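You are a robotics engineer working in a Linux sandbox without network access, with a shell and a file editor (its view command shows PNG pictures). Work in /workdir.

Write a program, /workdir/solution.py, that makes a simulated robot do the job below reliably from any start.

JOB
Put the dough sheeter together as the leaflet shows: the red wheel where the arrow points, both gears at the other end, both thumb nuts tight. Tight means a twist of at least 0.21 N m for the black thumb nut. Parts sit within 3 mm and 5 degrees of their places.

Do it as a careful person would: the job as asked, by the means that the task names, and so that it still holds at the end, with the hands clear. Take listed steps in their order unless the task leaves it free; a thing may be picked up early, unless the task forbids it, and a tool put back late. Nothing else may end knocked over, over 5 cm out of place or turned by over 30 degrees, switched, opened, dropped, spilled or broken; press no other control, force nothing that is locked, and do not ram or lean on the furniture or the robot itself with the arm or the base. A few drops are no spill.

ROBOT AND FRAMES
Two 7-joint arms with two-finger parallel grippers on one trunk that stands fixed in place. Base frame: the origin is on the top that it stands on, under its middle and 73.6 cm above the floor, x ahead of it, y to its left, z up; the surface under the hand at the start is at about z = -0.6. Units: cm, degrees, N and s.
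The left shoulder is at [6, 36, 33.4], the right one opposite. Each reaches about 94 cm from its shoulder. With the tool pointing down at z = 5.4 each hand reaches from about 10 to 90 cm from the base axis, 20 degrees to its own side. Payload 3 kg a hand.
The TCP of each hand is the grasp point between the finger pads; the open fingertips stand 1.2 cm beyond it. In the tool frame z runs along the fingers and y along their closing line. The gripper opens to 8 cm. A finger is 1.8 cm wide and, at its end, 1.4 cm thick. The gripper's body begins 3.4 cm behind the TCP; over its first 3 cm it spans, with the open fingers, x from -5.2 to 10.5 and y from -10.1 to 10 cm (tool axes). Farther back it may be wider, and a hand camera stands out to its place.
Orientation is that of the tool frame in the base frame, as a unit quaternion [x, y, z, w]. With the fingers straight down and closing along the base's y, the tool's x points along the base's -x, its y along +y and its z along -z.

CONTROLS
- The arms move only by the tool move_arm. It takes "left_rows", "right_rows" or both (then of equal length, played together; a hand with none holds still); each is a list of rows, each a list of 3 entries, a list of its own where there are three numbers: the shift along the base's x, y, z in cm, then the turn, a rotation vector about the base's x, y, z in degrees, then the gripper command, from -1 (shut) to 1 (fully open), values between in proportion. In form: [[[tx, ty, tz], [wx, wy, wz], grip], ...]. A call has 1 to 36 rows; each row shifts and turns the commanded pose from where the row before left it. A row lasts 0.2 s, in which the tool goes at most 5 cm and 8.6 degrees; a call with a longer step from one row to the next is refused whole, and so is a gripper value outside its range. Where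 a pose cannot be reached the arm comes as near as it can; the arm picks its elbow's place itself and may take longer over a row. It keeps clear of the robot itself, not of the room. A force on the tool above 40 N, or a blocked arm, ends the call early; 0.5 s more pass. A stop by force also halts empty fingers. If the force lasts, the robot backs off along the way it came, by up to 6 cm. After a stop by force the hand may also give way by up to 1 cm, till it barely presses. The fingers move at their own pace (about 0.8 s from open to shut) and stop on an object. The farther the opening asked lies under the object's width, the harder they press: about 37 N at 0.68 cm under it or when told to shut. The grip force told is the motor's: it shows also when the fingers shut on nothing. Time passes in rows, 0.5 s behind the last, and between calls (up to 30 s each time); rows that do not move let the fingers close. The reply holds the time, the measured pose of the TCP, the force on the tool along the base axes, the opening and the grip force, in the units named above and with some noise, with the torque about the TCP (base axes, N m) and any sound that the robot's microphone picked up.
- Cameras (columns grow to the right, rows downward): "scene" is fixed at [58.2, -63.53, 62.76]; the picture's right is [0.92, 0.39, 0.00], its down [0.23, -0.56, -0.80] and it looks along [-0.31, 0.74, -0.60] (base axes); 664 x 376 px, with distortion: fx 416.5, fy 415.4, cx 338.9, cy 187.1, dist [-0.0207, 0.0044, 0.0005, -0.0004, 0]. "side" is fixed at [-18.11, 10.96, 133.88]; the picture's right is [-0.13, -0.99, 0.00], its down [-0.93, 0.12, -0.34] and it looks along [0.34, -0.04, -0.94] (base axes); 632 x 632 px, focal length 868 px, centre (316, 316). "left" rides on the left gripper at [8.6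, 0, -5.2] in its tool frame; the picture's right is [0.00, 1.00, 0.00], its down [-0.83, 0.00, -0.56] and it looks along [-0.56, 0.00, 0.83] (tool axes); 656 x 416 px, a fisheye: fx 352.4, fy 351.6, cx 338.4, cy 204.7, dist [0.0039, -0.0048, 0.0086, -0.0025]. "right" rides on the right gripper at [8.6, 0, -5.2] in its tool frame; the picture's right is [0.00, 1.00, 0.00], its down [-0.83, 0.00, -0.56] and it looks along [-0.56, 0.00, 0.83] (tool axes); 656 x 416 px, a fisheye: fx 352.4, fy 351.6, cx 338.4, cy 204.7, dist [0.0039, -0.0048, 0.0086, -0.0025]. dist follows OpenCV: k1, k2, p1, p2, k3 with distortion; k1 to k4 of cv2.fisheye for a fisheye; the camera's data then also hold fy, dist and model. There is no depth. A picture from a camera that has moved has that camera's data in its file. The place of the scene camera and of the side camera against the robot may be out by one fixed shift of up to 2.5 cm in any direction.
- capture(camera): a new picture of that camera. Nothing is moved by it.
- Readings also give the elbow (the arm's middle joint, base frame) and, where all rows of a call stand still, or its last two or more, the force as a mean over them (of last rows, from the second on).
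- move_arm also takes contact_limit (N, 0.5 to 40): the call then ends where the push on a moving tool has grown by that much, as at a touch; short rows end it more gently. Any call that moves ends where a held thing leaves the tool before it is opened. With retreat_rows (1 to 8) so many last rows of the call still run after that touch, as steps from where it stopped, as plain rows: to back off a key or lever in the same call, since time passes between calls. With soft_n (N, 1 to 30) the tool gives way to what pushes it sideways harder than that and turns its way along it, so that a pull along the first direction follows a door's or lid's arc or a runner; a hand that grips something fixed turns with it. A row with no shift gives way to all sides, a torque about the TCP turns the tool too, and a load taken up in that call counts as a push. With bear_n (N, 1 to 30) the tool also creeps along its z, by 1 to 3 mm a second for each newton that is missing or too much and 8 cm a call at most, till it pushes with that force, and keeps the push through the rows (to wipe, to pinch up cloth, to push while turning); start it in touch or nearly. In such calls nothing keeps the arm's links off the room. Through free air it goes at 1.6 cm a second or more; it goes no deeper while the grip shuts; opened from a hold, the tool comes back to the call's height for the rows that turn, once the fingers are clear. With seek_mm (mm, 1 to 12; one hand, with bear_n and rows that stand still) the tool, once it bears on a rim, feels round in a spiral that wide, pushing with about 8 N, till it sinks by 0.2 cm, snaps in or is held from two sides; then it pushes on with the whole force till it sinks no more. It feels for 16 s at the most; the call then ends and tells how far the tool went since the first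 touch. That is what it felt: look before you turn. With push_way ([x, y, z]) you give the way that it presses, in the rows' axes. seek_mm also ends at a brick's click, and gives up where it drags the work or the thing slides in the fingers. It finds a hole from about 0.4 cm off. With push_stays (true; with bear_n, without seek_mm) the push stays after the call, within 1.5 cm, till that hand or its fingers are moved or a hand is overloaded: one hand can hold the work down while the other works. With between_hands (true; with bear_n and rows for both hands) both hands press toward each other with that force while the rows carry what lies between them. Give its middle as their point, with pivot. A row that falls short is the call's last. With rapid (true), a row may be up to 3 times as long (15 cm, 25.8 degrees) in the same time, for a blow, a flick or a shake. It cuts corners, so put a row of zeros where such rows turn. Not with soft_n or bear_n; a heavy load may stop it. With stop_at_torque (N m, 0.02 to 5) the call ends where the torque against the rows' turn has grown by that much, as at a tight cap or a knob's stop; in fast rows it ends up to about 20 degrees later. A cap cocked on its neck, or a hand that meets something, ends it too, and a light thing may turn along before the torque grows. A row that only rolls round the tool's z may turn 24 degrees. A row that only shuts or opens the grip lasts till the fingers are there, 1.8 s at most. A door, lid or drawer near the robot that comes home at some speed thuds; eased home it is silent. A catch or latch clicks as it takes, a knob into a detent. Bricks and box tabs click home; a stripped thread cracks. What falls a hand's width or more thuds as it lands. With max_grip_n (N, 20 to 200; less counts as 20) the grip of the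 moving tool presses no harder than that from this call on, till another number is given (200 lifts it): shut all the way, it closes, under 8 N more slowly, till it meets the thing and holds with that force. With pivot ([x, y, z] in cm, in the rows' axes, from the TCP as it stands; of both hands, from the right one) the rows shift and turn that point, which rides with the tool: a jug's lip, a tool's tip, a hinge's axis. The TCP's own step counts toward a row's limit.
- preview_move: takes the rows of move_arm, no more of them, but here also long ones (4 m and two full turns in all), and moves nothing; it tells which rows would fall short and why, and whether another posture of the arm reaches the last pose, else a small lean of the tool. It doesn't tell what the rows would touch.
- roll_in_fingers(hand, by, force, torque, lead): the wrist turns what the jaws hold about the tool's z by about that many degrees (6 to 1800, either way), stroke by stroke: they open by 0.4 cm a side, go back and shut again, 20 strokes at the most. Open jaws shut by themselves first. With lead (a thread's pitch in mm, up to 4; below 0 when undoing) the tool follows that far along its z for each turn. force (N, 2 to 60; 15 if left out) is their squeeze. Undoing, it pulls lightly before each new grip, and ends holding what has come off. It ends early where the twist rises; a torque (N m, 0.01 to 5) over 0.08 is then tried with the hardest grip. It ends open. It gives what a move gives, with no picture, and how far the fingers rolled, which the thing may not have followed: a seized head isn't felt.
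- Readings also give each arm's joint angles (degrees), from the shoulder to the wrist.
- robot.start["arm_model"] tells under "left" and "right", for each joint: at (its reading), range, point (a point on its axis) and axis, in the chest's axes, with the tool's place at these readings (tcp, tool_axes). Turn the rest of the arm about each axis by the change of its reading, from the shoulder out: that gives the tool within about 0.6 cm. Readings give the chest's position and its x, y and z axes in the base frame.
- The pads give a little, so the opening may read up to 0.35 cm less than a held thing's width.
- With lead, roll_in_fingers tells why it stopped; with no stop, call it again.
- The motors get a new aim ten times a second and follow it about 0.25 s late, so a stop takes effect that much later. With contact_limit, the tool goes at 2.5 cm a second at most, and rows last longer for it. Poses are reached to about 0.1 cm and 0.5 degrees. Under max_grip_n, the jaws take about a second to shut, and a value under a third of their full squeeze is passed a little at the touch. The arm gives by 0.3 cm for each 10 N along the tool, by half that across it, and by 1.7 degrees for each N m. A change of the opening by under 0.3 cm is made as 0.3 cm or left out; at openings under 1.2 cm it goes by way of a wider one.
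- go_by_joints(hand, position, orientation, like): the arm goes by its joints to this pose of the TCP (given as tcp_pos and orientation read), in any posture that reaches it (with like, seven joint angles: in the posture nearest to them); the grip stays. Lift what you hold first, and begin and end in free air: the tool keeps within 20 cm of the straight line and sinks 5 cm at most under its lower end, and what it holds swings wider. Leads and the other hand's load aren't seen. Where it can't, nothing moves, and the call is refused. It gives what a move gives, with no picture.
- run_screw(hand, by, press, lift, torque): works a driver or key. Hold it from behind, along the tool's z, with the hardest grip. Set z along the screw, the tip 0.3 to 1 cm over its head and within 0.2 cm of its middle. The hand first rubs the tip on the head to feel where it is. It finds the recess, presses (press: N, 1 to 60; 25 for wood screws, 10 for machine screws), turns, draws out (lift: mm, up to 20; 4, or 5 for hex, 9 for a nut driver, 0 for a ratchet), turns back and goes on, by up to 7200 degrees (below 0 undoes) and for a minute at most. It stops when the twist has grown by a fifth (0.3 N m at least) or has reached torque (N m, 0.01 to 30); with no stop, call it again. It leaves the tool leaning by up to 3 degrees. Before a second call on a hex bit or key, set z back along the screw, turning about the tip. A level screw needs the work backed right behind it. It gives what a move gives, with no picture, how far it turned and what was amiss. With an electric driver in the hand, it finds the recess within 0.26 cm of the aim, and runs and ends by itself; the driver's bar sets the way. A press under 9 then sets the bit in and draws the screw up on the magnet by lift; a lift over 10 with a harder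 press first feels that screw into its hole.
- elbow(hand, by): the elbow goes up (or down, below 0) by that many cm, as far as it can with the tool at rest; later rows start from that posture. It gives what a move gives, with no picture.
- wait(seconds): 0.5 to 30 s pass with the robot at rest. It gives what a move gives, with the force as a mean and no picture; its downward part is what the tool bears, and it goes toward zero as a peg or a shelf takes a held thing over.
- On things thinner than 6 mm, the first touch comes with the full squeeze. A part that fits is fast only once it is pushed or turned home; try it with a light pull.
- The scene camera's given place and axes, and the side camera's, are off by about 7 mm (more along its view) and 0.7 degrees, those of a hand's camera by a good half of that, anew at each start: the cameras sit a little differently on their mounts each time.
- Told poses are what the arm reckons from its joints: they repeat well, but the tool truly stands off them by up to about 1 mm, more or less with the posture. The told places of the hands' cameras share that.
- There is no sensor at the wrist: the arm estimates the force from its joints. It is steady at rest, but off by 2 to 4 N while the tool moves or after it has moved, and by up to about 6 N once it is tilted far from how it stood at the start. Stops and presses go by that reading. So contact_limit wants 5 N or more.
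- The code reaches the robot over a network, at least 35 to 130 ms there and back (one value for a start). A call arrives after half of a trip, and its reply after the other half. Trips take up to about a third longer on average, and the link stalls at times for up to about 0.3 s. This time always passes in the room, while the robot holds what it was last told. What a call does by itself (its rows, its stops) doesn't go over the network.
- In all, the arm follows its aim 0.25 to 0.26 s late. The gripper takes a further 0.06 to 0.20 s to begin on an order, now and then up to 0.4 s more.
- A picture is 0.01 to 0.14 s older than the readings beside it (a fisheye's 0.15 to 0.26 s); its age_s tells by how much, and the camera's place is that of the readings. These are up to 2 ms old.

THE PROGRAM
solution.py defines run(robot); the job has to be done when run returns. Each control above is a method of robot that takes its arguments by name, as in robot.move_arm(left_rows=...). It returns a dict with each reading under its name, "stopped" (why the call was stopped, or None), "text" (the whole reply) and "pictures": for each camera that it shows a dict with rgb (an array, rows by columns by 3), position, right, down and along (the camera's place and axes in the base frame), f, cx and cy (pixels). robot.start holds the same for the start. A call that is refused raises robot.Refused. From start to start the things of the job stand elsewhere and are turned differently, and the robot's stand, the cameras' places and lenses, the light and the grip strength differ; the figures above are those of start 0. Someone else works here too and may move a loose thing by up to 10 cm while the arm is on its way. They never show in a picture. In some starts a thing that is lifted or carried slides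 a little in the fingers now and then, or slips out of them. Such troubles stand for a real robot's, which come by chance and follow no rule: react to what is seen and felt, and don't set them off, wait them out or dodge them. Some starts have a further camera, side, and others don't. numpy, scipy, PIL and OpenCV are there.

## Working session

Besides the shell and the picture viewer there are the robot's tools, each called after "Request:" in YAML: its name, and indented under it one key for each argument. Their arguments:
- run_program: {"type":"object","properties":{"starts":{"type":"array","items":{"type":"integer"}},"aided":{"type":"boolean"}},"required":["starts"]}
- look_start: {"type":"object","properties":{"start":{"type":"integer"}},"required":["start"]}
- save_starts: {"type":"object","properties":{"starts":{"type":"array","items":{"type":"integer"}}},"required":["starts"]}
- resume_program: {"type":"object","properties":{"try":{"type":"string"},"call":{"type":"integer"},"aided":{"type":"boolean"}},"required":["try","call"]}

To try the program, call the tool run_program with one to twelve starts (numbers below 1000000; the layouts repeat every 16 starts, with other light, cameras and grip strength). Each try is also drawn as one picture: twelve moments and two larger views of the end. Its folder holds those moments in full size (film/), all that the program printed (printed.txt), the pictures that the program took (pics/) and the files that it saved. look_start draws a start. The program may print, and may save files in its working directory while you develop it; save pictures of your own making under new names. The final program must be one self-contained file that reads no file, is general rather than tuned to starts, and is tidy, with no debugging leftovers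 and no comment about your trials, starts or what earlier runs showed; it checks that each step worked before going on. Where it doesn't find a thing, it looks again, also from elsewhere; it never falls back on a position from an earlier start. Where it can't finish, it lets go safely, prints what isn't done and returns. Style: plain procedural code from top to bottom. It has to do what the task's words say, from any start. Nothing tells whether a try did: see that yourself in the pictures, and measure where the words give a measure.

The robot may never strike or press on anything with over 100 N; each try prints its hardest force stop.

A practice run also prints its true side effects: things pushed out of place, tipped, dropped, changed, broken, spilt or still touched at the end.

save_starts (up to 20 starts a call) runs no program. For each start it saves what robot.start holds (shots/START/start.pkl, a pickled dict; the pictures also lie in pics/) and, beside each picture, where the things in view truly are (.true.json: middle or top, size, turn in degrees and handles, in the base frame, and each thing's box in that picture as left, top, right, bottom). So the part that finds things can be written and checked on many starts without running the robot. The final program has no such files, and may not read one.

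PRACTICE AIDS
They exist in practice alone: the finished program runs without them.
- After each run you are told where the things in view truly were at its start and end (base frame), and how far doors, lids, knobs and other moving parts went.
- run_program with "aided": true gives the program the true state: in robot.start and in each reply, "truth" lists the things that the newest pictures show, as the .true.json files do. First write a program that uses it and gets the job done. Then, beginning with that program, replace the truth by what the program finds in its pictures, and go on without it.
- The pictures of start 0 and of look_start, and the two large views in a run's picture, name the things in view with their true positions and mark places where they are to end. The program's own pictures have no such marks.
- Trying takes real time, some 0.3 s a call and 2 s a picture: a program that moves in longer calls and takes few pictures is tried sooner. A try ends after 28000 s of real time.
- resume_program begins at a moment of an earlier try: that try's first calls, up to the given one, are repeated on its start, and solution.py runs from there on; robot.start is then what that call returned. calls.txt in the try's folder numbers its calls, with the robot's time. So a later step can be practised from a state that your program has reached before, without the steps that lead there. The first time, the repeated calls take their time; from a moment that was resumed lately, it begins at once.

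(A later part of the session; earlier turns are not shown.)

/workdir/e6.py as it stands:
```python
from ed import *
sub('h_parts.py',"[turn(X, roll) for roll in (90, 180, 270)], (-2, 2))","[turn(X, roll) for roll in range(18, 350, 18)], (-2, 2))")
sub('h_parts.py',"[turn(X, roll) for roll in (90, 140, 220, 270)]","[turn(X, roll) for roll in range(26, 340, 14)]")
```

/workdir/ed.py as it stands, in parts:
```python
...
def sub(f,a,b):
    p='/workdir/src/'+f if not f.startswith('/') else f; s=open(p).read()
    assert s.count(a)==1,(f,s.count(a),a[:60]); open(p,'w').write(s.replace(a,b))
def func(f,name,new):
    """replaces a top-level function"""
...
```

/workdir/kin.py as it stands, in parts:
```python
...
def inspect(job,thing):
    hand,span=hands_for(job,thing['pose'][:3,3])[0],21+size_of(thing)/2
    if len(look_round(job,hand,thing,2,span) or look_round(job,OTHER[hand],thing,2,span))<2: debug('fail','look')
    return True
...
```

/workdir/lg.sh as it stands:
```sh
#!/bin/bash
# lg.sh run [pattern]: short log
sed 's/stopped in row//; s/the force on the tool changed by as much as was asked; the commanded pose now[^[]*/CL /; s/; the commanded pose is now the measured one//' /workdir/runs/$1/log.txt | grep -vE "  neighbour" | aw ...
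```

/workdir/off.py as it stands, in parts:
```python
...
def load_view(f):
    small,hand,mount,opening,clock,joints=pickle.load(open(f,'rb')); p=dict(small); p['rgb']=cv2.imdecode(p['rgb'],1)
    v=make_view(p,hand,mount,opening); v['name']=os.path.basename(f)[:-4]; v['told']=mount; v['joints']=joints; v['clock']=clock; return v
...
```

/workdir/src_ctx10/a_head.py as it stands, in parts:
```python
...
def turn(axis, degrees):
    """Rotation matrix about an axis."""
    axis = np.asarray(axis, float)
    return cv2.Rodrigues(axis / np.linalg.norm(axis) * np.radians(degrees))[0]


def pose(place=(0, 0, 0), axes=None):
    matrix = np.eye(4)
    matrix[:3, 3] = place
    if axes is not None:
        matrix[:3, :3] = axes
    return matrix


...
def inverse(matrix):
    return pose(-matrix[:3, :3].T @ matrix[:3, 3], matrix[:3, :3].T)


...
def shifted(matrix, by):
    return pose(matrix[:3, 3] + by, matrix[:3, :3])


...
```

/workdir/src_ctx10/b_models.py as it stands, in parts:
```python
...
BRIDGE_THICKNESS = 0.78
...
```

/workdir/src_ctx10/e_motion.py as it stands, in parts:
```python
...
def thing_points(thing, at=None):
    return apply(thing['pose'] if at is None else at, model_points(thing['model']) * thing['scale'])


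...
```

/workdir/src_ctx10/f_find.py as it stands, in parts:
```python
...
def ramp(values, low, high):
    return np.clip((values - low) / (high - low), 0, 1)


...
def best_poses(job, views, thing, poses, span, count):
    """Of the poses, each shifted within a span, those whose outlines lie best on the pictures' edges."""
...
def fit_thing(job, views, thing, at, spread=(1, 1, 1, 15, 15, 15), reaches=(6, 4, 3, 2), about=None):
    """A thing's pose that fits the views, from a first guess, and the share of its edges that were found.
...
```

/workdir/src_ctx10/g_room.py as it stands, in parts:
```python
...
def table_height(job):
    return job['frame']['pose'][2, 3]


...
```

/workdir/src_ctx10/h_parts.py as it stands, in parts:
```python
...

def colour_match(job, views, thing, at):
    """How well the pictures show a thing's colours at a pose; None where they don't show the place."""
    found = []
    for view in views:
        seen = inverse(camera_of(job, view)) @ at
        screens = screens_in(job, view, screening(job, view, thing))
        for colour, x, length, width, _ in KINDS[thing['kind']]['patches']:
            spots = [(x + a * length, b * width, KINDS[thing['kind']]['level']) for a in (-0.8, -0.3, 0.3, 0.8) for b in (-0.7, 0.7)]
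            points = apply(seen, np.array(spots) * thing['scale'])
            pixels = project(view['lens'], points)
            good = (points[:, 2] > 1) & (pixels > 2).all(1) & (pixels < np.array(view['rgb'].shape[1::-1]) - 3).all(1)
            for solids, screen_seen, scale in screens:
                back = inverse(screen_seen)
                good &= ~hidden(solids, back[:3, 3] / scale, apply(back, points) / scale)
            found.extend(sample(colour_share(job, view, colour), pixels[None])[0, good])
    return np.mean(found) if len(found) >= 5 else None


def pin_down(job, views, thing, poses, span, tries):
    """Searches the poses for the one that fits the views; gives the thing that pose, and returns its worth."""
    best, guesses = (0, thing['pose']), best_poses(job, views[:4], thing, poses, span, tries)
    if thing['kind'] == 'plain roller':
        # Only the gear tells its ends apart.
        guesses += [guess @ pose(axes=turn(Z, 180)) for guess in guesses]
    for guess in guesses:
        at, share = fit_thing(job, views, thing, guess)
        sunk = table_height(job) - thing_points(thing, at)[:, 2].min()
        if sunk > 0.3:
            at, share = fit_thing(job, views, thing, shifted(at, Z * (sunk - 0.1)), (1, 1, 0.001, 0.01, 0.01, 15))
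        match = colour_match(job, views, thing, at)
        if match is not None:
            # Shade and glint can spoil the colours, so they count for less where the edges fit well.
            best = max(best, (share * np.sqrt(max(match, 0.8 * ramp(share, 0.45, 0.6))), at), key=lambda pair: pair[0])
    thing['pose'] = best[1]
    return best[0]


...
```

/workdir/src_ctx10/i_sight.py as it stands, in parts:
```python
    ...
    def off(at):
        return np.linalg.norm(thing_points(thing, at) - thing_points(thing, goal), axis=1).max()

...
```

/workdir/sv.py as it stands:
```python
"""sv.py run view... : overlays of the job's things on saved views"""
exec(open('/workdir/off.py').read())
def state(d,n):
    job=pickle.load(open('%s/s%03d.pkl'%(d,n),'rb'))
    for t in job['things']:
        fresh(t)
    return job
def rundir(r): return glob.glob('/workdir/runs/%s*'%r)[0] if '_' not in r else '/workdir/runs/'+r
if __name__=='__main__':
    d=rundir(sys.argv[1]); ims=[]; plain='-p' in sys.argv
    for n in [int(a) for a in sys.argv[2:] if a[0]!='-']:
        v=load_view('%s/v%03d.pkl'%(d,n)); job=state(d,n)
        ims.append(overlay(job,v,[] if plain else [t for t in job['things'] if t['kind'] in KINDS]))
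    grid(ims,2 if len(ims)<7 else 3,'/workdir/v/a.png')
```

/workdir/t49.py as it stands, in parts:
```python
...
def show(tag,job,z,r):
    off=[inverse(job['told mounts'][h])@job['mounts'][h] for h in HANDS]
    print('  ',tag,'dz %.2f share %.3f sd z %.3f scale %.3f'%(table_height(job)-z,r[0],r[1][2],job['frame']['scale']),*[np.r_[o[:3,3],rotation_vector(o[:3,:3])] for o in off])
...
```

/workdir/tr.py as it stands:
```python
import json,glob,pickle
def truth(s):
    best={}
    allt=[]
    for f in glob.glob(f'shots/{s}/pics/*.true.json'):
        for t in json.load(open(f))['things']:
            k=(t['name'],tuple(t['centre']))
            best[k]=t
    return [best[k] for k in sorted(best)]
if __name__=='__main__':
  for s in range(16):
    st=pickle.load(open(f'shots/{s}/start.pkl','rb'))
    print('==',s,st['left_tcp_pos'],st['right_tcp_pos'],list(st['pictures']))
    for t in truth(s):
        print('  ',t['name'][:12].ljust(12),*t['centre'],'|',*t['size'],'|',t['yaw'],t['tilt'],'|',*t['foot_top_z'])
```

```bash
cd /workdir && for s in 33 46; do ./lg.sh 033_start$s . 200 | grep -B10 -A7 meeting; echo; done; for s in 32 33 35 38 39 41 43 44 46; do echo $s $(./lg.sh 033_start$s closed | tail -1 | awk '{print $NF}'); ./lg.sh 033_start$s "twists|brisk" 250; done
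```

```text
[ 677   64] seated ['v101', 'v102'] 0.5 [ 0.02 -0.   -0.  ] 0.07
[ 677   64] == checkpoint 12 step 6 clock 647.6 MB 309
[ 685   65] inspect bridge ['v103', 'v104'] 0.49 [35.43 18.92  2.42] [-0.   -0.02  0.72] [-0. -0. -1.]
[ 687   67] plan bridge right shift 46.2 tilt 0 [-0.    0.   -0.62] 7.5 7.5 0
[ 691   67] still there v105 0.54 1.0 [-0.02  0.02 -0.01] 0.1
[ 694   67] still there v106 0.53 1.0 [-0.02 -0.05 -0.  ] 0.0
[ 696   67] take right True [ 0.01  0.01 -0.06]
[ 698   67] closed 5.52 5.55 [-0.2, 1.9, 1.5] 20.7
[ 703   67] lifted 5.52 [0.3, 1.9, -2.6] [-0.25, 0.06, 0.12]
[ 704   67] seat v107 0.64 [ 0.03 -0.01  0.  ] [-0.27 -0.08  0.08]
[ 714   68] meeting [array([ 23.04,  -4.11,   0.  , 138.61, 106.45,  73.78,  13.21]), array([   6.64,   -8.93,    0.  ,  144.26,   94.58,   85.33, -165.39])] [ 0.04 -0.    3.12] [-0. -0. -1.] 1.301533
[ 722   68] seat v108 0.72 [-0.01  0.01  0.01] [0.36 0.15 0.01]
[ 730   68] facing v109 [0.   0.1  2.92]
[ 738   68] passing 0.0 [-0.02  0.11 -0.03] [0.0, 3.5, 0.6] v110
[ 749   69] seat v111 0.74 [ 0.    0.01 -0.  ] [ 0.46  0.01 -0.01]
[ 760   69] laid [46.   19.    2.63] [-0.02  0.02 -0.19]
[ 764   69] == checkpoint 13 step 6 clock 730.9 MB 309
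[ 779   71] inspect bridge ['v112', 'v113', 'v114'] 0.33 [46.65 18.63  2.19] [ 0.65 -0.37 -0.43] [ 0.    0.63 -0.78]

[ 595   51] seated ['v084', 'v085'] 0.53 [ 0.01 -0.02 -0.07] 0.1
[ 596   51] == checkpoint 9 step 6 clock 560.5 MB 308
[ 604   52] inspect bridge ['v086', 'v087'] 0.58 [39.84 45.63  1.84] [-0.05  0.    0.82] [ 0.  0. -1.]
[ 605   53] plan bridge left shift 45.8 tilt 0 [-0.    0.   -0.61] 7.7 7.5 0
[ 608   54] still there v088 0.59 1.0 [ 0.03 -0.03 -0.01] 0.2
[ 611   54] still there v089 0.64 1.0 [ 0.06 -0.08 -0.01] 0.0
[ 613   54] take left True [-0.06  0.01  0.01]
[ 615   54] closed 5.64 5.71 [0.0, -1.7, 0.9] 34.2
[ 619   54] lifted 5.64 [0.7, 1.1, -3.5] [-0.2, 0.13, -0.09]
[ 620   54] seat v090 0.71 [0.06 0.09 0.01] [ 1.79 -0.05  0.12]
[ 627   55] meeting [array([ 22.89,  -3.91,   0.  , 138.27, 105.54,  74.03,  13.58]), array([   6.38,   -8.59,    0.  ,  143.77,   93.66,   85.7 , -165.37])] [ 0.   -0.    3.23] [-0.    0.03 -1.  ] 1.
[ 633   55] seat v091 0.77 [-0.01  0.01 -0.  ] [ 0.05 -0.01 -0.  ]
[ 639   55] facing v092 [ 0.01 -0.04  3.01]
[ 644   55] passing 0.0 [-0.1  -0.05 -0.  ] [-0.6, 2.2, -1.0] v093
[ 654   55] seat v094 0.8 [ 0.    0.01 -0.  ] [0.42 0.02 0.  ]
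[ 664   56] laid [ 50.   -17.     1.97] [ 0.04  0.01 -0.24]
[ 667   56] == checkpoint 10 step 6 clock 641.5 MB 308
[ 678   57] inspect bridge ['v095', 'v096', 'v097'] 0.27 [ 49.58 -17.     0.78] [-0.42  0.   -1.19] [-0.18 -0.07  0.98]

32 32.2
[1046  133] twists -0.17 [0.37 0.22 0.38 0.31 0.35 0.49]
[1315  139] twists -0.19 [0.52 0.5  0.64]
33 19.7
[1046   77] twists -0.12 [ 0.23  0.17  0.21  0.2  -0.09  0.04 -0.02  0.11  0.01  0.07  0.27  0.32  0.24  0.32  0.22  0.25  0.2   0.25  0.11  0.08  0.04  0.02  0.14  0.08]
[1048   77] brisk [0.09, 0.02, -0.15] [0.8, 0.6, -0.2]
[1302   79] twists 0.01 [ 0.5   0.19  0.1   0.14  0.13 -0.01 -0.03  0.1   0.09  0.07  0.15 -0.02  0.13  0.16  0.36  0.27  0.3   0.22  0.22  0.31  0.33  0.14  0.13  0.05]
[1304   79] brisk [-0.1, -0.17, 0.09] [0.3, 0.6, 0.9]
35 32.8
[ 935   76] twists 0.05 [ 0.06  0.14 -0.03  0.17  0.32  0.36  0.43  0.3   0.48  0.54]
[1167   79] twists 0.06 [0.34 0.4  0.39 0.41]
38 29.0
[1196  142] twists -0.09 [0.25 0.5  0.43 0.36 0.57]
[1455  145] twists 0.09 [0.42 0.54 0.36 0.26 0.2  0.03 0.15 0.4 ]
39 42.9
[ 888   62] twists -0.03 [0.39 0.2  0.28 0.28 0.42 0.52]
[1162   71] twists 0.05 [0.37 0.4  0.37]
41 38.0
[ 823   60] twists 0.04 [0.26 0.31 0.35 0.44 0.37 0.3  0.19 0.29 0.34 0.42]
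[1026   63] twists -0.21 [0.46 0.42 0.42]
43 27.8
[ 977   79] twists 0.05 [ 0.31  0.36  0.29  0.31  0.24  0.26  0.21  0.13  0.03 -0.11 -0.09  0.09  0.2   0.26  0.21  0.32  0.34  0.33  0.32  0.36  0.28  0.2   0.2   0.18]
[ 979   79] brisk [-0.23, 0.02, 0.02] [0.2, 0.8, 1.6]
[1187   82] twists -0.08 [0.5  0.45 0.41]
44 25.7
[ 959   69] twists 0.19 [ 0.29  0.21  0.18  0.25  0.23  0.3   0.14 -0.06  0.09 -0.05  0.15 -0.06  0.28  0.38  0.32  0.16  0.29  0.18  0.19  0.35  0.16  0.2   0.18  0.1 ]
[ 961   69] brisk [-0.05, -0.1, 0.38] [-1.9, 0.8, -1.8]
[1255   72] twists 0.15 [0.19 0.33 0.35 0.15 0.24 0.16 0.17 0.19 0.15 0.19 0.14 0.17 0.09 0.04 0.02 0.24 0.18 0.28 0.32 0.39 0.3  0.31 0.27 0.2 ]
[1257   72] brisk [0.11, -0.29, 0.33] [-1.6, 0.2, -1.7]
46 33.8
[ 957   63] twists -0.05 [0.45 0.57 0.57]
[1246   67] twists -0.03 [0.24 0.24 0.52 0.44 0.34 0.61]
```

```bash
cd /workdir && for d in runs/031_* runs/033_*; do r=$(basename $d); echo -n "$r: "; ./lg.sh $r "rolled|nut height|twists" 250 | sed 's/^\[[^]]*\] *//' | awk '/^rolled/{printf "%s/%s%s", $3+0,$2, ($4=="None"?"":"*")} /^nut height/{gsub(/[][]/,""); printf "(%s) ", $NF} /^twists/{printf "T | "}'; echo; done; cat src/c_edges.py | sed -n 60,216p
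```

```text
031_start16: 720/720(0.4) 720/720(0.13) 470/577*(-0.07) T | 720/720(0.31) 720/720(0.06) 364/364(-0.08) T | 22/200*(-0.07) T | 
031_start20: 720/720(0.4) 720/720(0.15) 394/645*(0.06) T | 
031_start29: 720/720(0.41) 720/720(0.17) 249/684*(0.03) T | 720/720(0.39) 720/720(0.17) 269/685*(0.04) T | 
031_start31: 720/720(0.46) 720/720(0.24) 429/720*(0.05) T | 720/720(0.44) 720/720(0.2) 424/720*(0.04) T | 
031_start34: 720/720(0.48) 720/720(0.23) 584/720*(0.09) T | 720/720(0.5) 720/720(0.26) 602/720*(0.04) T | 
031_start36: 720/720(0.45) 720/720(0.21) 419/720*(0.08) T | 720/720(0.46) 720/720(0.19) 444/720*(0.08) T | 
031_start38: 720/720(0.49) 720/720(0.22) 720/720(0.01) 1/232*(0.01) T | 
031_start40: 720/720(0.39) 720/720(0.15) 224/637*(0.06) T | 720/720(0.35) 720/720(0.08) 238/443*(0.07) T | 
031_start42: 226/720(0.81) 
031_start45: 720/720(0.39) 720/720(0.13) 268/588*(0.05) T | 17/346*(0.08) T | 720/720(0.41) 720/720(0.19) 269/720*(0.09) T | 
033_start32: 720/720(0.5) 720/720(0.28) 470/720*(0.08) T | 720/720(0.53) 720/720(0.28) 676/720*(0.1) T | 
033_start33: 720/720(0.32) 720/720(0.06) 182/384*(0.05) T | 720/720(0.38) 720/720(0.13) 213/576*(0.13) T | 
033_start35: 720/720(0.53) 720/720(0.3) 562/720*(0.09) T | 720/720(0.43) 720/720(0.17) 551/680*(-0.03) T | 
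033_start38: 720/720(0.46) 720/720(0.2) 550/720*(0.01) T | 720/720(0.63) 720/720(0.4) 674/720*(0.13) T | 
033_start39: 720/720(0.53) 720/720(0.34) 630/720*(0.08) T | 720/720(0.54) 720/720(0.3) 648/720*(0.17) T | 
033_start41: 720/720(0.44) 720/720(0.15) 278/625*(-0.01) T | 720/720(0.37) 720/720(0.14) 264/606*(0.01) T | 
033_start42: 720/720(0.57) 720/720(0.32) 720/720(0.08) 71/443*(0.05) T | 720/720(0.7) 720/720(0.4) 720/720(0.16) 79/651*(0.07) T | 
033_start43: 720/720(0.37) 720/720(0.14) 309/617*(0.04) T | 720/720(0.42) 720/720(0.2) 244/720*(0.04) T | 
033_start44: 720/720(0.62) 720/720(0.38) 720/720(0.14) 171/608*(0.06) T | 720/720(0.52) 720/720(0.29) 557/720(0.15) 340/624*(0.02) T | 
033_start46: 720/720(0.52) 720/720(0.26) 657/720*(0.03) T | 720/720(0.53) 720/720(0.26) 653/720*(0.07) T | 


def solid_points(solids, owner, spots):
    """Points given as shares of their solids' half sizes."""
    half = solids[owner, 4:7].copy()
    half[:, :2] -= solids[owner, 7:9] * (spots[:, 2:3] + 1) / 2
    return solids[owner, 1:4] + half * spots


def crease_spots(solids, spacing):
    """Samples of the sharp edges: owning solid, spot, and a second spot further along the edge."""
    rows = []
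    for index, solid in enumerate(solids):
        if solid[0] == BOX:
            for axis in range(3):
                count = max(2, int(round(2 * solid[4 + axis] / spacing)))
                for first in (-1, 1):
                    for second in (-1, 1):
                        for share in (np.arange(count) + 0.5) / count * 2 - 1:
                            spot = np.roll([share, first, second], axis)
                            rows.append([index, *spot, *(spot + 0.01 * np.eye(3)[axis])])
        else:
            axis = 0 if solid[0] == ROD_X else 2
            count = max(12, int(2 * np.pi * solid[5] / spacing))
            for end in (-1, 1):
                for angle in np.arange(count) * 2 * np.pi / count:
                    rows.append([index, *np.roll([end, np.cos(angle), np.sin(angle)], axis),
                                 *np.roll([end, np.cos(angle + 0.01), np.sin(angle + 0.01)], axis)])
    rows = np.array(rows)
    owner, spots, ahead = rows[:, 0].astype(int), rows[:, 1:4], rows[:, 4:7]
    points = solid_points(solids, owner, spots)
    along = unit(solid_points(solids, owner, ahead) - points)
    side = unit(np.cross(along, np.where(np.abs(along[:, 2:3]) > 0.9, X, Z) + 1e-6))
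    side = np.where((solids[owner, :1] == ROD_X), X, side)
    other = np.cross(along, side)
    filled = sum(inside_distance(solids, points + 0.03 * (a * side + b * other)) < 0
                 for a in (-1, 1) for b in (-1, 1))
    bevel = ((solids[owner, 7:9] != 0) & (np.abs(spots[:, :2]) == 1)).any(1)
    sharp = (filled % 2 == 1) | bevel | (solids[owner, 0] == HOLE)
    return owner[sharp], spots[sharp], ahead[sharp]


def outline_spots(model, eye):
    """The sharp edges plus the flanks of the round solids as an eye sees them."""
    solids = model['solids']
    if 'creases' not in model:
        model['creases'] = crease_spots(solids, model['spacing'])
    owner, spots, ahead = ([part] for part in model['creases'])
    for index in np.flatnonzero((solids[:, 0] == ROD_X) | (solids[:, 0] == ROD_Z)):
        axis = 0 if solids[index, 0] == ROD_X else 2
        _, a, b = np.roll(eye - solids[index, 1:4], -axis)
        count = int(round(2 * solids[index, 4 + axis] / model['spacing']))
        if count == 0 or np.hypot(a, b) <= solids[index, 5]:
            continue
        shares = (np.arange(count) + 0.5) / count * 2 - 1
        for sign in (-1, 1):
            angle = np.arctan2(b, a) + sign * np.arccos(solids[index, 5] / np.hypot(a, b))
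            flank = np.roll(np.c_[shares, np.tile([np.cos(angle), np.sin(angle)], (count, 1))], axis, 1)
            owner.append(np.full(count, index))
            spots.append(flank)
            ahead.append(flank + 0.01 * np.eye(3)[axis])
    return np.concatenate(owner), np.concatenate(spots), np.concatenate(ahead)


def visible_edges(view, model, seen, scale, screens):
    """Edge samples that show in a view; seen and the screens' poses are in the camera's axes."""
    solids = model['solids']
    eye = inverse(seen)[:3, 3] / scale
    owner, spots, ahead = outline_spots(model, eye)
    points = solid_points(solids, owner, spots)
    in_camera = apply(seen, points * scale)
    pixels = project(view['lens'], in_camera)
    step = project(view['lens'], apply(seen, solid_points(solids, owner, ahead) * scale)) - pixels
    height, width = view['image'].shape[:2]
    good = (in_camera[:, 2] > 1) & (pixels > 5).all(1) & (pixels < [width - 6, height - 6]).all(1)
    good[good] = ~hidden(solids, eye, points[good] + 0.03 * unit(eye - points[good]))
    good &= (solids[owner, 0] != HOLE) | (spots[:, 2] * (eye[2] - solids[owner, 3]) > 0)
    for screen, screen_seen, screen_scale in screens:
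        back = inverse(screen_seen)
        good[good] = ~hidden(screen, back[:3, 3] / screen_scale, apply(back, in_camera[good]) / screen_scale)
    along = unit(step[good])
    return {'points': points[good], 'pixels': pixels[good], 'normal': np.c_[-along[:, 1], along[:, 0]],
            'owner': owner[good], 'spots': spots[good]}


def sample(image, pixels):
    pixels = pixels.astype(np.float32)
    return cv2.remap(image, pixels[..., 0], pixels[..., 1], cv2.INTER_LINEAR, borderMode=cv2.BORDER_REPLICATE)


def edge_candidates(view, edges, reach):
    """For each sample the offsets along its normal of the strongest colour steps, with their strengths."""
    steps = np.arange(-reach - 1.5, reach + 1.6, 0.5)
    normal = edges['normal']
    along = np.c_[normal[:, 1], -normal[:, 0]]
    line = edges['pixels'][:, None] + steps[None, :, None] * normal[:, None]
    profile = sum(sample(view['image'], line + side * along[:, None]) for side in (-1.3, 0, 1.3)) / 3
    slope = np.linalg.norm(profile[:, 4:] - profile[:, :-4], axis=-1)
    before, here, after = slope[:, :-2], slope[:, 1:-1], slope[:, 2:]
    peaks = np.where((here >= before) & (here > after), here, 0)
    offsets = steps[3:-3] + 0.25 * (before - after) / np.minimum(before - 2 * here + after, -1e-6)
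    best = np.argsort(-peaks, 1)[:, :4]
    rows = np.arange(len(peaks))[:, None]
    strength = np.clip((peaks[rows, best] - view['grain']) / (peaks[rows, best] + 2 * view['grain']), 0, 1)
    return np.where(strength > 0, offsets[rows, best], 1e3), strength


def fit_edges(sights, place, spread, reaches):
    """Fits models to the edges in pictures.

    sights: (view, model, screens) each. place(values) gives for each sight the model's pose in the
    camera's axes and its scale. spread tells how far from zero the values are likely to be.
    Returns the values and the share of the edges that were found.
    """
    spread = np.asarray(spread, float)
    values, share = np.zeros(len(spread)), 0.0

    def offsets_of(found, at):
        placed = place(at)
        return np.concatenate([
            ((project(sights[index][0]['lens'], apply(placed[index][0], edges['points'] * placed[index][1]))
              - edges['pixels']) * edges['normal']).sum(1) for index, edges in found])

    for reach in reaches:
        found = [(index, visible_edges(view, model, seen, scale, screens))
                 for index, ((view, model, screens), (seen, scale)) in enumerate(zip(sights, place(values)))]
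        found = [(index, edges) for index, edges in found if len(edges['points'])]
        if sum(len(edges['points']) for _, edges in found) < 30:
            return values, 0.0
        candidates = [edge_candidates(sights[index][0], edges, reach) for index, edges in found]
        offsets, strength = (np.concatenate(part) for part in zip(*candidates))
        slope = np.array([offsets_of(found, values + step) / 1e-3 for step in np.eye(len(values)) * 1e-3]).T
        change = np.zeros(len(values))
        for width in np.geomspace(reach * 0.6, max(0.6, reach * 0.2), 6):
            miss = offsets - (slope @ change)[:, None]
            pull = strength * np.exp(-0.5 * (miss / width) ** 2)
            pull = pull / (pull.sum(1, keepdims=True) + 0.15) * strength / max(width, 1.0) ** 2
            change += np.linalg.solve(slope.T @ (slope * pull.sum(1)[:, None]) + np.diag(spread ** -2.0),
                                      slope.T @ (pull * miss).sum(1) - (values + change) / spread ** 2)
        miss = offsets - (slope @ change)[:, None]
        share = float(np.mean((np.sqrt(strength) * np.exp(-0.5 * (miss / 0.8) ** 2)).max(1)))
        values = values + change
    return values, share


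def make_view(picture, hand, mount, opening):
    """A hand camera's picture made ready for fitting; tool is the hand's pose when it was taken."""
    told = pose(picture['position'], np.c_[picture['right'], picture['down'], picture['along']])
    told[:3, :3] = Rotation.from_matrix(told[:3, :3]).as_matrix()
    image = cv2.GaussianBlur(np.log(picture['rgb'].astype(np.float32) + 30), (0, 0), 0.6)
    steps = np.linalg.norm(image[:, 2:] - image[:, :-2], axis=-1)
    lens = {'f': np.array([picture['f'], picture['fy']]), 'dist': np.asarray(picture['dist']),
            'centre': np.array([picture['cx'], picture['cy']])}
    return {'hand': hand, 'rgb': picture['rgb'], 'image': image, 'lens': lens, 'opening': opening,
            'tool': told @ inverse(mount), 'grain': max(0.012, 1.3 * float(np.median(steps)))}
```

```bash
cd /workdir && sed -n '/^def fit_thing/,/^def calibrate/p;/^def best_poses/,/^def map_peaks/p' src/f_find.py | head -90; cat > t58.py <<'E'
exec(open('/workdir/off.py').read())
import re
from sv import state
MID={'bridge':0.39,'plate':0.29,'nut':0.185}
for d in sorted(glob.glob('runs/03[13]_start*')):
    out=[]
    for line in open(d+'/log.txt'):
        m=re.search(r"inspect (bridge|plate|nut) (\[.*?\]) ([\d.]+)",line)
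        if not m or float(m[3])<0.3: continue
        names=eval(m[2]); job=state(d,int(names[0][1:])); V=[load_view('%s/%s.pkl'%(d,n)) for n in names]
        nums=re.findall(r'\[([-\d. e]+)\]',line); p=np.array(nums[1].split(),float); up=float(nums[-1].split()[-1])
        t=min([t for t in job['things'] if t['kind']==m[1]],key=lambda t:np.linalg.norm(t['pose'][:3,3]-p))
        a,s=fit_thing(job,V,t,t['pose']); h=pose(Z*MID[m[1]]*t['scale'])
        b,r=fit_thing(job,V,t,a@h@pose(axes=turn(X,180))@inverse(h))
        out.append('%s%s %.2f/%.2f%s'%(m[1][0],'' if a[2,2]>0 else 'v',s,r,'!' if up*a[2,2]<0 else ''))
    print(d[5:],' '.join(out[:12]),flush=True)
E
export OMP_NUM_THREADS=1; python3 t58.py
```

```text
def best_poses(job, views, thing, poses, span, count):
    """Of the poses, each shifted within a span, those whose outlines lie best on the pictures' edges."""
    shifts = np.stack(np.meshgrid(*[np.linspace(-half, half, 2 * int(np.ceil(half / 0.25)) + 1) for half in span]),
                      -1).reshape(-1, 3)
    total, samples = np.zeros((len(poses), len(shifts))), np.full((len(poses), 1), 10.0)
    for view in views:
        back, maps = inverse(camera_of(job, view)), edge_maps(view)
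        screens = screens_in(job, view, screening(job, view, thing))
        for index, at in enumerate(poses):
            edges = visible_edges(view, thing['model'], back @ at, thing['scale'], screens)
            some = slice(None, None, 1 + len(edges['points']) // 120)
            points = apply(back @ at, edges['points'][some] * thing['scale'])
            pixels, normal = edges['pixels'][some], edges['normal'][some]
            slope = np.stack([project(view['lens'], points + way) - pixels for way in back[:3, :3].T], -1)
            column, row = np.moveaxis(np.rint(pixels[..., None] + slope @ shifts.T).astype(int), 1, 0)
            layer = np.rint(np.arctan2(normal[:, 1], normal[:, 0]) * 8 / np.pi).astype(int) % 8
            total[index] += maps[layer[:, None], row.clip(0, maps.shape[1] - 1), column.clip(0, maps.shape[2] - 1)].sum(0)
            samples[index] += len(points)
    score = total / samples
    return [shifted(poses[index], shifts[score[index].argmax()]) for index in np.argsort(-score.max(1))[:count]]


def fit_thing(job, views, thing, at, spread=(1, 1, 1, 15, 15, 15), reaches=(6, 4, 3, 2), about=None):
def fit_thing(job, views, thing, at, spread=(1, 1, 1, 15, 15, 15), reaches=(6, 4, 3, 2), about=None):
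    """A thing's pose that fits the views, from a first guess, and the share of its edges that were found.
    """A thing's pose that fits the views, from a first guess, and the share of its edges that were found.


    spread tells how far the guess may be off along and about the axes of the pose about, or the base's.
    spread tells how far the guess may be off along and about the axes of the pose about, or the base's.
    """
    """
    about = pose(at[:3, 3]) if about is None else about
    about = pose(at[:3, 3]) if about is None else about
    backs, rest = [inverse(camera_of(job, view)) @ about for view in views], inverse(about) @ at
    backs, rest = [inverse(camera_of(job, view)) @ about for view in views], inverse(about) @ at
    sights = [(view, thing['model'], screens_in(job, view, screening(job, view, thing))) for view in views]
    sights = [(view, thing['model'], screens_in(job, view, screening(job, view, thing))) for view in views]
    values, share = fit_edges(sights, lambda six: [(back @ nudge(six) @ rest, thing['scale']) for back in backs],
    values, share = fit_edges(sights, lambda six: [(back @ nudge(six) @ rest, thing['scale']) for back in backs],
                              spread, reaches)
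                              spread, reaches)
    return about @ nudge(values) @ rest, share
    return about @ nudge(values) @ rest, share




def calibrate(job, views, reaches):
def calibrate(job, views, reaches):
    """Fits the frame's pose and size, and how the cameras truly sit on the hands."""
    frame, told = job['frame'], job['told mounts']
    start = frame['pose']
    before = [np.r_[off[:3, 3], rotation_vector(off[:3, :3])]
              for off in (inverse(told[hand]) @ job['mounts'][hand] for hand in HANDS)]

    def unpack(values):
        mounts = {hand: told[hand] @ nudge(before[side] + values[7 + 6 * side:13 + 6 * side])
                  for side, hand in enumerate(HANDS)}
        return start @ nudge(values[:6]), frame['scale'] + values[6] / 10, mounts

    def place(values):
        at, scale, mounts = unpack(values)
        return [(inverse(view['tool'] @ mounts[view['hand']]) @ at, scale) for view in views]

    sights = [(view, frame['model'], screens_in(job, view, [])) for view in views]
    spread = [1, 1, 1, 0.1, 0.1, 3, 0.4] + [0.15, 0.15, 0.3, 0.3, 0.3, 0.3] * 2
    values, share = fit_edges(sights, place, spread, reaches)
    frame['pose'], frame['scale'], job['mounts'] = unpack(values)
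    return share
031_start16 b 0.53/0.53 n 0.64/0.39 n 0.55/0.35 n 0.63/0.38 p 0.68/0.50 p 0.70/0.57
031_start20 b 0.50/0.51 n 0.50/0.32 n 0.56/0.38 nv 0.59/0.52 nv 0.58/0.56 nv 0.57/0.52 nv 0.56/0.54 nv 0.51/0.49 nv 0.63/0.55 nv 0.61/0.59 nv 0.54/0.51 nv 0.45/0.44
031_start29 b 0.50/0.51! bv 0.40/0.44! n 0.50/0.32 n 0.57/0.35 p 0.73/0.53 p 0.55/0.47 p 0.58/0.46
031_start31 b 0.47/0.46 n 0.50/0.32 n 0.66/0.39 p 0.69/0.54 p 0.69/0.52
031_start34 b 0.64/0.64 n 0.57/0.34 n 0.57/0.34 p 0.63/0.51 p 0.71/0.57
031_start36 b 0.49/0.44 n 0.67/0.42 n 0.71/0.44 n 0.57/0.36 p 0.69/0.53 p 0.64/0.62
031_start38 p 0.68/0.57 b 0.69/0.65 b 0.59/0.62 n 0.57/0.35 n 0.62/0.37 n 0.63/0.41 nv 0.56/0.49 nv 0.63/0.56 nv 0.64/0.55 nv 0.68/0.62 nv 0.65/0.59 nv 0.62/0.58
031_start40 b 0.47/0.46 n 0.59/0.36 n 0.67/0.37 n 0.65/0.37 n 0.65/0.38 n 0.66/0.40 p 0.67/0.46 p 0.54/0.45
031_start42 b 0.50/0.50 b 0.63/0.65 n 0.54/0.33 n 0.58/0.39 n 0.57/0.38
031_start45 b 0.49/0.51 n 0.60/0.35 n 0.56/0.35 p 0.66/0.48 p 0.66/0.48
033_start32 b 0.53/0.55 n 0.58/0.37 n 0.65/0.40 n 0.63/0.38 p 0.68/0.52 p 0.77/0.55
033_start33 b 0.48/0.49! bv 0.24/0.49 b 0.56/0.60 n 0.48/0.34 n 0.57/0.35 p 0.70/0.52 p 0.57/0.54
033_start35 b 0.59/0.58 n 0.61/0.35 n 0.66/0.39 p 0.71/0.52 p 0.61/0.44
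033_start38 p 0.74/0.59 b 0.68/0.65 b 0.56/0.54 n 0.61/0.36 n 0.56/0.29 n 0.51/0.29 n 0.63/0.39 p 0.70/0.55 p 0.77/0.63
033_start39 b 0.58/0.63 n 0.62/0.36 n 0.62/0.35 n 0.60/0.36 p 0.76/0.57 p 0.70/0.51
033_start41 b 0.53/0.51 n 0.48/0.30 n 0.54/0.34 p 0.73/0.53 p 0.65/0.56
033_start42 b 0.54/0.52 b 0.61/0.63 n 0.58/0.36 n 0.58/0.40 n 0.63/0.38 n 0.56/0.42 n 0.58/0.45 n 0.55/0.39 n 0.58/0.42 n 0.59/0.35 p 0.65/0.52 p 0.67/0.52
033_start43 b 0.58/0.57 b 0.59/0.58 n 0.67/0.39 n 0.69/0.41 p 0.65/0.51 p 0.71/0.50
033_start44 n 0.67/0.39 b 0.51/0.48 n 0.61/0.40 n 0.53/0.31 n 0.60/0.37 p 0.63/0.49 p 0.65/0.56
033_start46 b 0.58/0.58! b 0.62/0.67 n 0.55/0.34 n 0.58/0.41 n 0.66/0.38 p 0.70/0.54 p 0.70/0.53
```

```bash
cd /workdir && cat > e10.py <<'E'
from ed import *
func('h_parts.py','pin_down','''
def rate_pose(job, views, thing, guess):
    """The worth of a thing's best fit near a guess, by its edges and its colours, and that pose."""
    at, share = fit_thing(job, views, thing, guess)
    sunk = table_height(job) - thing_points(thing, at)[:, 2].min()
    if sunk > 0.3:
        at, share = fit_thing(job, views, thing, shifted(at, Z * (sunk - 0.1)), (1, 1, 0.001, 0.01, 0.01, 15))
    match = colour_match(job, views, thing, at)
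    # Shade and glint can spoil the colours, so they count for less where the edges fit well.
    return 0 if match is None else share * np.sqrt(max(match, 0.8 * ramp(share, 0.45, 0.6))), at


def pin_down(job, views, thing, poses, span, tries):
    """Searches the poses for the one that fits the views; gives the thing that pose, and returns its worth."""
    twin, weight = TWINS.get(thing['kind'], (None, 1))

    def merit(fit):
        return fit[0] * (weight if fit[1][2, 2] < -0.3 else 1)

    guesses = best_poses(job, views[:4], thing, poses, span, tries)
    fits = [(0, thing['pose'])] + [rate_pose(job, views, thing, guess) for guess in guesses]
    if twin is not None:
        fits.append(rate_pose(job, views, thing, max(fits, key=merit)[1] @ twin))
    worth, thing['pose'] = max(fits, key=merit)
    return worth
''')
sub('h_parts.py',"""}


def colour_match""","""}
# The turn after which a part looks much the same, and a weight for its fit upside down, where other edges show.
TWINS = {'plain roller': (pose(axes=turn(Z, 180)), 1), 'bridge': (pose(BRIDGE_THICKNESS * Z, turn(X, 180)), 0.8),
         'plate': (pose(0.58 * Z, turn(X, 180)), 0.9), 'nut': (pose(0.37 * Z, turn(X, 180)), 1.1)}


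def colour_match""")
E
python3 e10.py; ./build.sh; cat t55.py
```

```text
built 2667
exec(open('/workdir/t47.py').read().split("if __name__=='__main__':\n  R")[0])
def debug(*w): pass
for d in sys.argv[1:]:
    s=int(d.split('start')[-1]); job,V=early(d); job['views']=V; T=truth(s); job['things']=[job['frame'],job['leaflet']]; job['held']=None; job['vain']=[]
    calibrate(job,V[12:]+best_views(job,V[:12],job['frame'],12),(8,5,4,3,2,2)); t0=time.time()
    for kind in KINDS: add_parts(job,V,kind,search_region(job))
    out=[]
    for t in job['things'][2:]:
        off,dy,tilt,tt=versus(t,T)
        if np.linalg.norm(off)>0.6 or abs(dy)>8 and t['kind']!='block' or abs(abs(tilt)-tt)>8 and t['kind'] in('plate','bridge','nut'): out.append((t['kind'],round(t['worth'],2),off,round(dy),round(tilt),tt))
    print(d[-12:],len(job['things'])-2,round(time.time()-t0),out,flush=True)
```

```bash
cd /workdir && cat > t59.py <<'E'
exec(open('/workdir/off.py').read())
import re
from sv import state
def debug(*w): pass
def neighbours(*a): return []
for d in sys.argv[1:]:
    out=[]
    for line in open(d+'/log.txt'):
        m=re.search(r"inspect (bridge|plate|nut|plain roller) (\[.*?\]) ([\d.]+)",line)
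        if not m or float(m[3])<0.3: continue
        names=eval(m[2]); job=state(d,int(names[0][1:])); V=[load_view('%s/%s.pkl'%(d,n)) for n in names]
        nums=re.findall(r'\[([-\d. e]+)\]',line); p=np.array(nums[1].split(),float); up=float(nums[-1].split()[-1])
        t=min([t for t in job['things'] if t['kind']==m[1]],key=lambda t:np.linalg.norm(t['pose'][:3,3]-p))
        look_round=lambda *a: V
        x=t['pose'][:3,0]
        inspect(job,t)
        out.append('%s%s%s%s'%(m[1][:3],'' if t['pose'][2,2]>0 else 'v','!' if up*t['pose'][2,2]<0 or np.linalg.norm(t['pose'][:3,3]-p)>0.15 else '','FLIP' if 'roller' in m[1] and x@t['pose'][:3,0]<0 else ''))
    print(d[5:],' '.join(out),flush=True)
E
export OMP_NUM_THREADS=1; (python3 t55.py runs/033_start* > v/o1.txt &  python3 t59.py runs/031_start{20,29,38} runs/033_start* > v/o2.txt; wait); cat v/o1.txt v/o2.txt
```

```text
031_start20 pla bri nut nut nutv nutv nutv nutv nutv nutv nutv nutv nutv nutv nutv nutv nutv
031_start29 pla bri! bri nut nut pla pla pla
031_start38 pla bri pla bri nut nut nut nutv nutv nutv nutv nutv nutv nutv nutv nutv nutv nutv nutv
033_start32 pla bri nut nut nut pla pla
033_start33 pla bri! bri! bri nut nut pla pla
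033_start35 pla bri nut nut pla pla
033_start38 pla bri pla bri nut nut nut nut pla pla
033_start39 pla pla bri nut nut nut pla pla
033_start41 pla bri nut nut pla pla
033_start42 bri pla bri nut nut nut nut nut nut nut nut pla pla
033_start43 bri pla bri nut nut pla pla
033_start44 nut pla bri nut nut nut pla pla
033_start46 pla bri! bri nut nut nut pla plaTraceback (most recent call last):
  File "/workdir/t55.py", line 9, in <module>
    off,dy,tilt,tt=versus(t,T)
                   ~~~~~~^^^^^
  File "<string>", line 50, in versus
ValueError: min() iterable argument is empty
```

```bash
cd /workdir && cat tr.py | head -20; sed -i 's/T=truth(s);/T=truth(s%16);/; s/^        off,dy,tilt,tt=versus(t,T)/        try: off,dy,tilt,tt=versus(t,T)\n        except ValueError: continue/' t55.py; export OMP_NUM_THREADS=1; (python3 t55.py runs/033_start* > v/o1.txt &  python3 t55.py runs/031_start* > v/o2.txt; wait); cat v/o1.txt v/o2.txt
```

```text
import json,glob,pickle
def truth(s):
    best={}
    allt=[]
    for f in glob.glob(f'shots/{s}/pics/*.true.json'):
        for t in json.load(open(f))['things']:
            k=(t['name'],tuple(t['centre']))
            best[k]=t
    return [best[k] for k in sorted(best)]
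if __name__=='__main__':
  for s in range(16):
    st=pickle.load(open(f'shots/{s}/start.pkl','rb'))
    print('==',s,st['left_tcp_pos'],st['right_tcp_pos'],list(st['pictures']))
    for t in truth(s):
        print('  ',t['name'][:12].ljust(12),*t['centre'],'|',*t['size'],'|',t['yaw'],t['tilt'],'|',*t['foot_top_z'])
/033_start32 11 19 []
/033_start33 11 19 []
/033_start35 11 18 []
/033_start38 10 18 []
/033_start39 11 18 []
/033_start41 11 18 []
/033_start42 11 18 []
/033_start43 11 18 []
/033_start44 11 18 []
/033_start46 11 19 []
/031_start16 11 23 []
/031_start20 11 19 []
/031_start29 11 18 []
/031_start31 11 17 []
/031_start34 11 18 []
/031_start36 11 21 []
/031_start38 10 19 []
/031_start40 11 18 []
/031_start42 11 20 []
/031_start45 11 22 []
```

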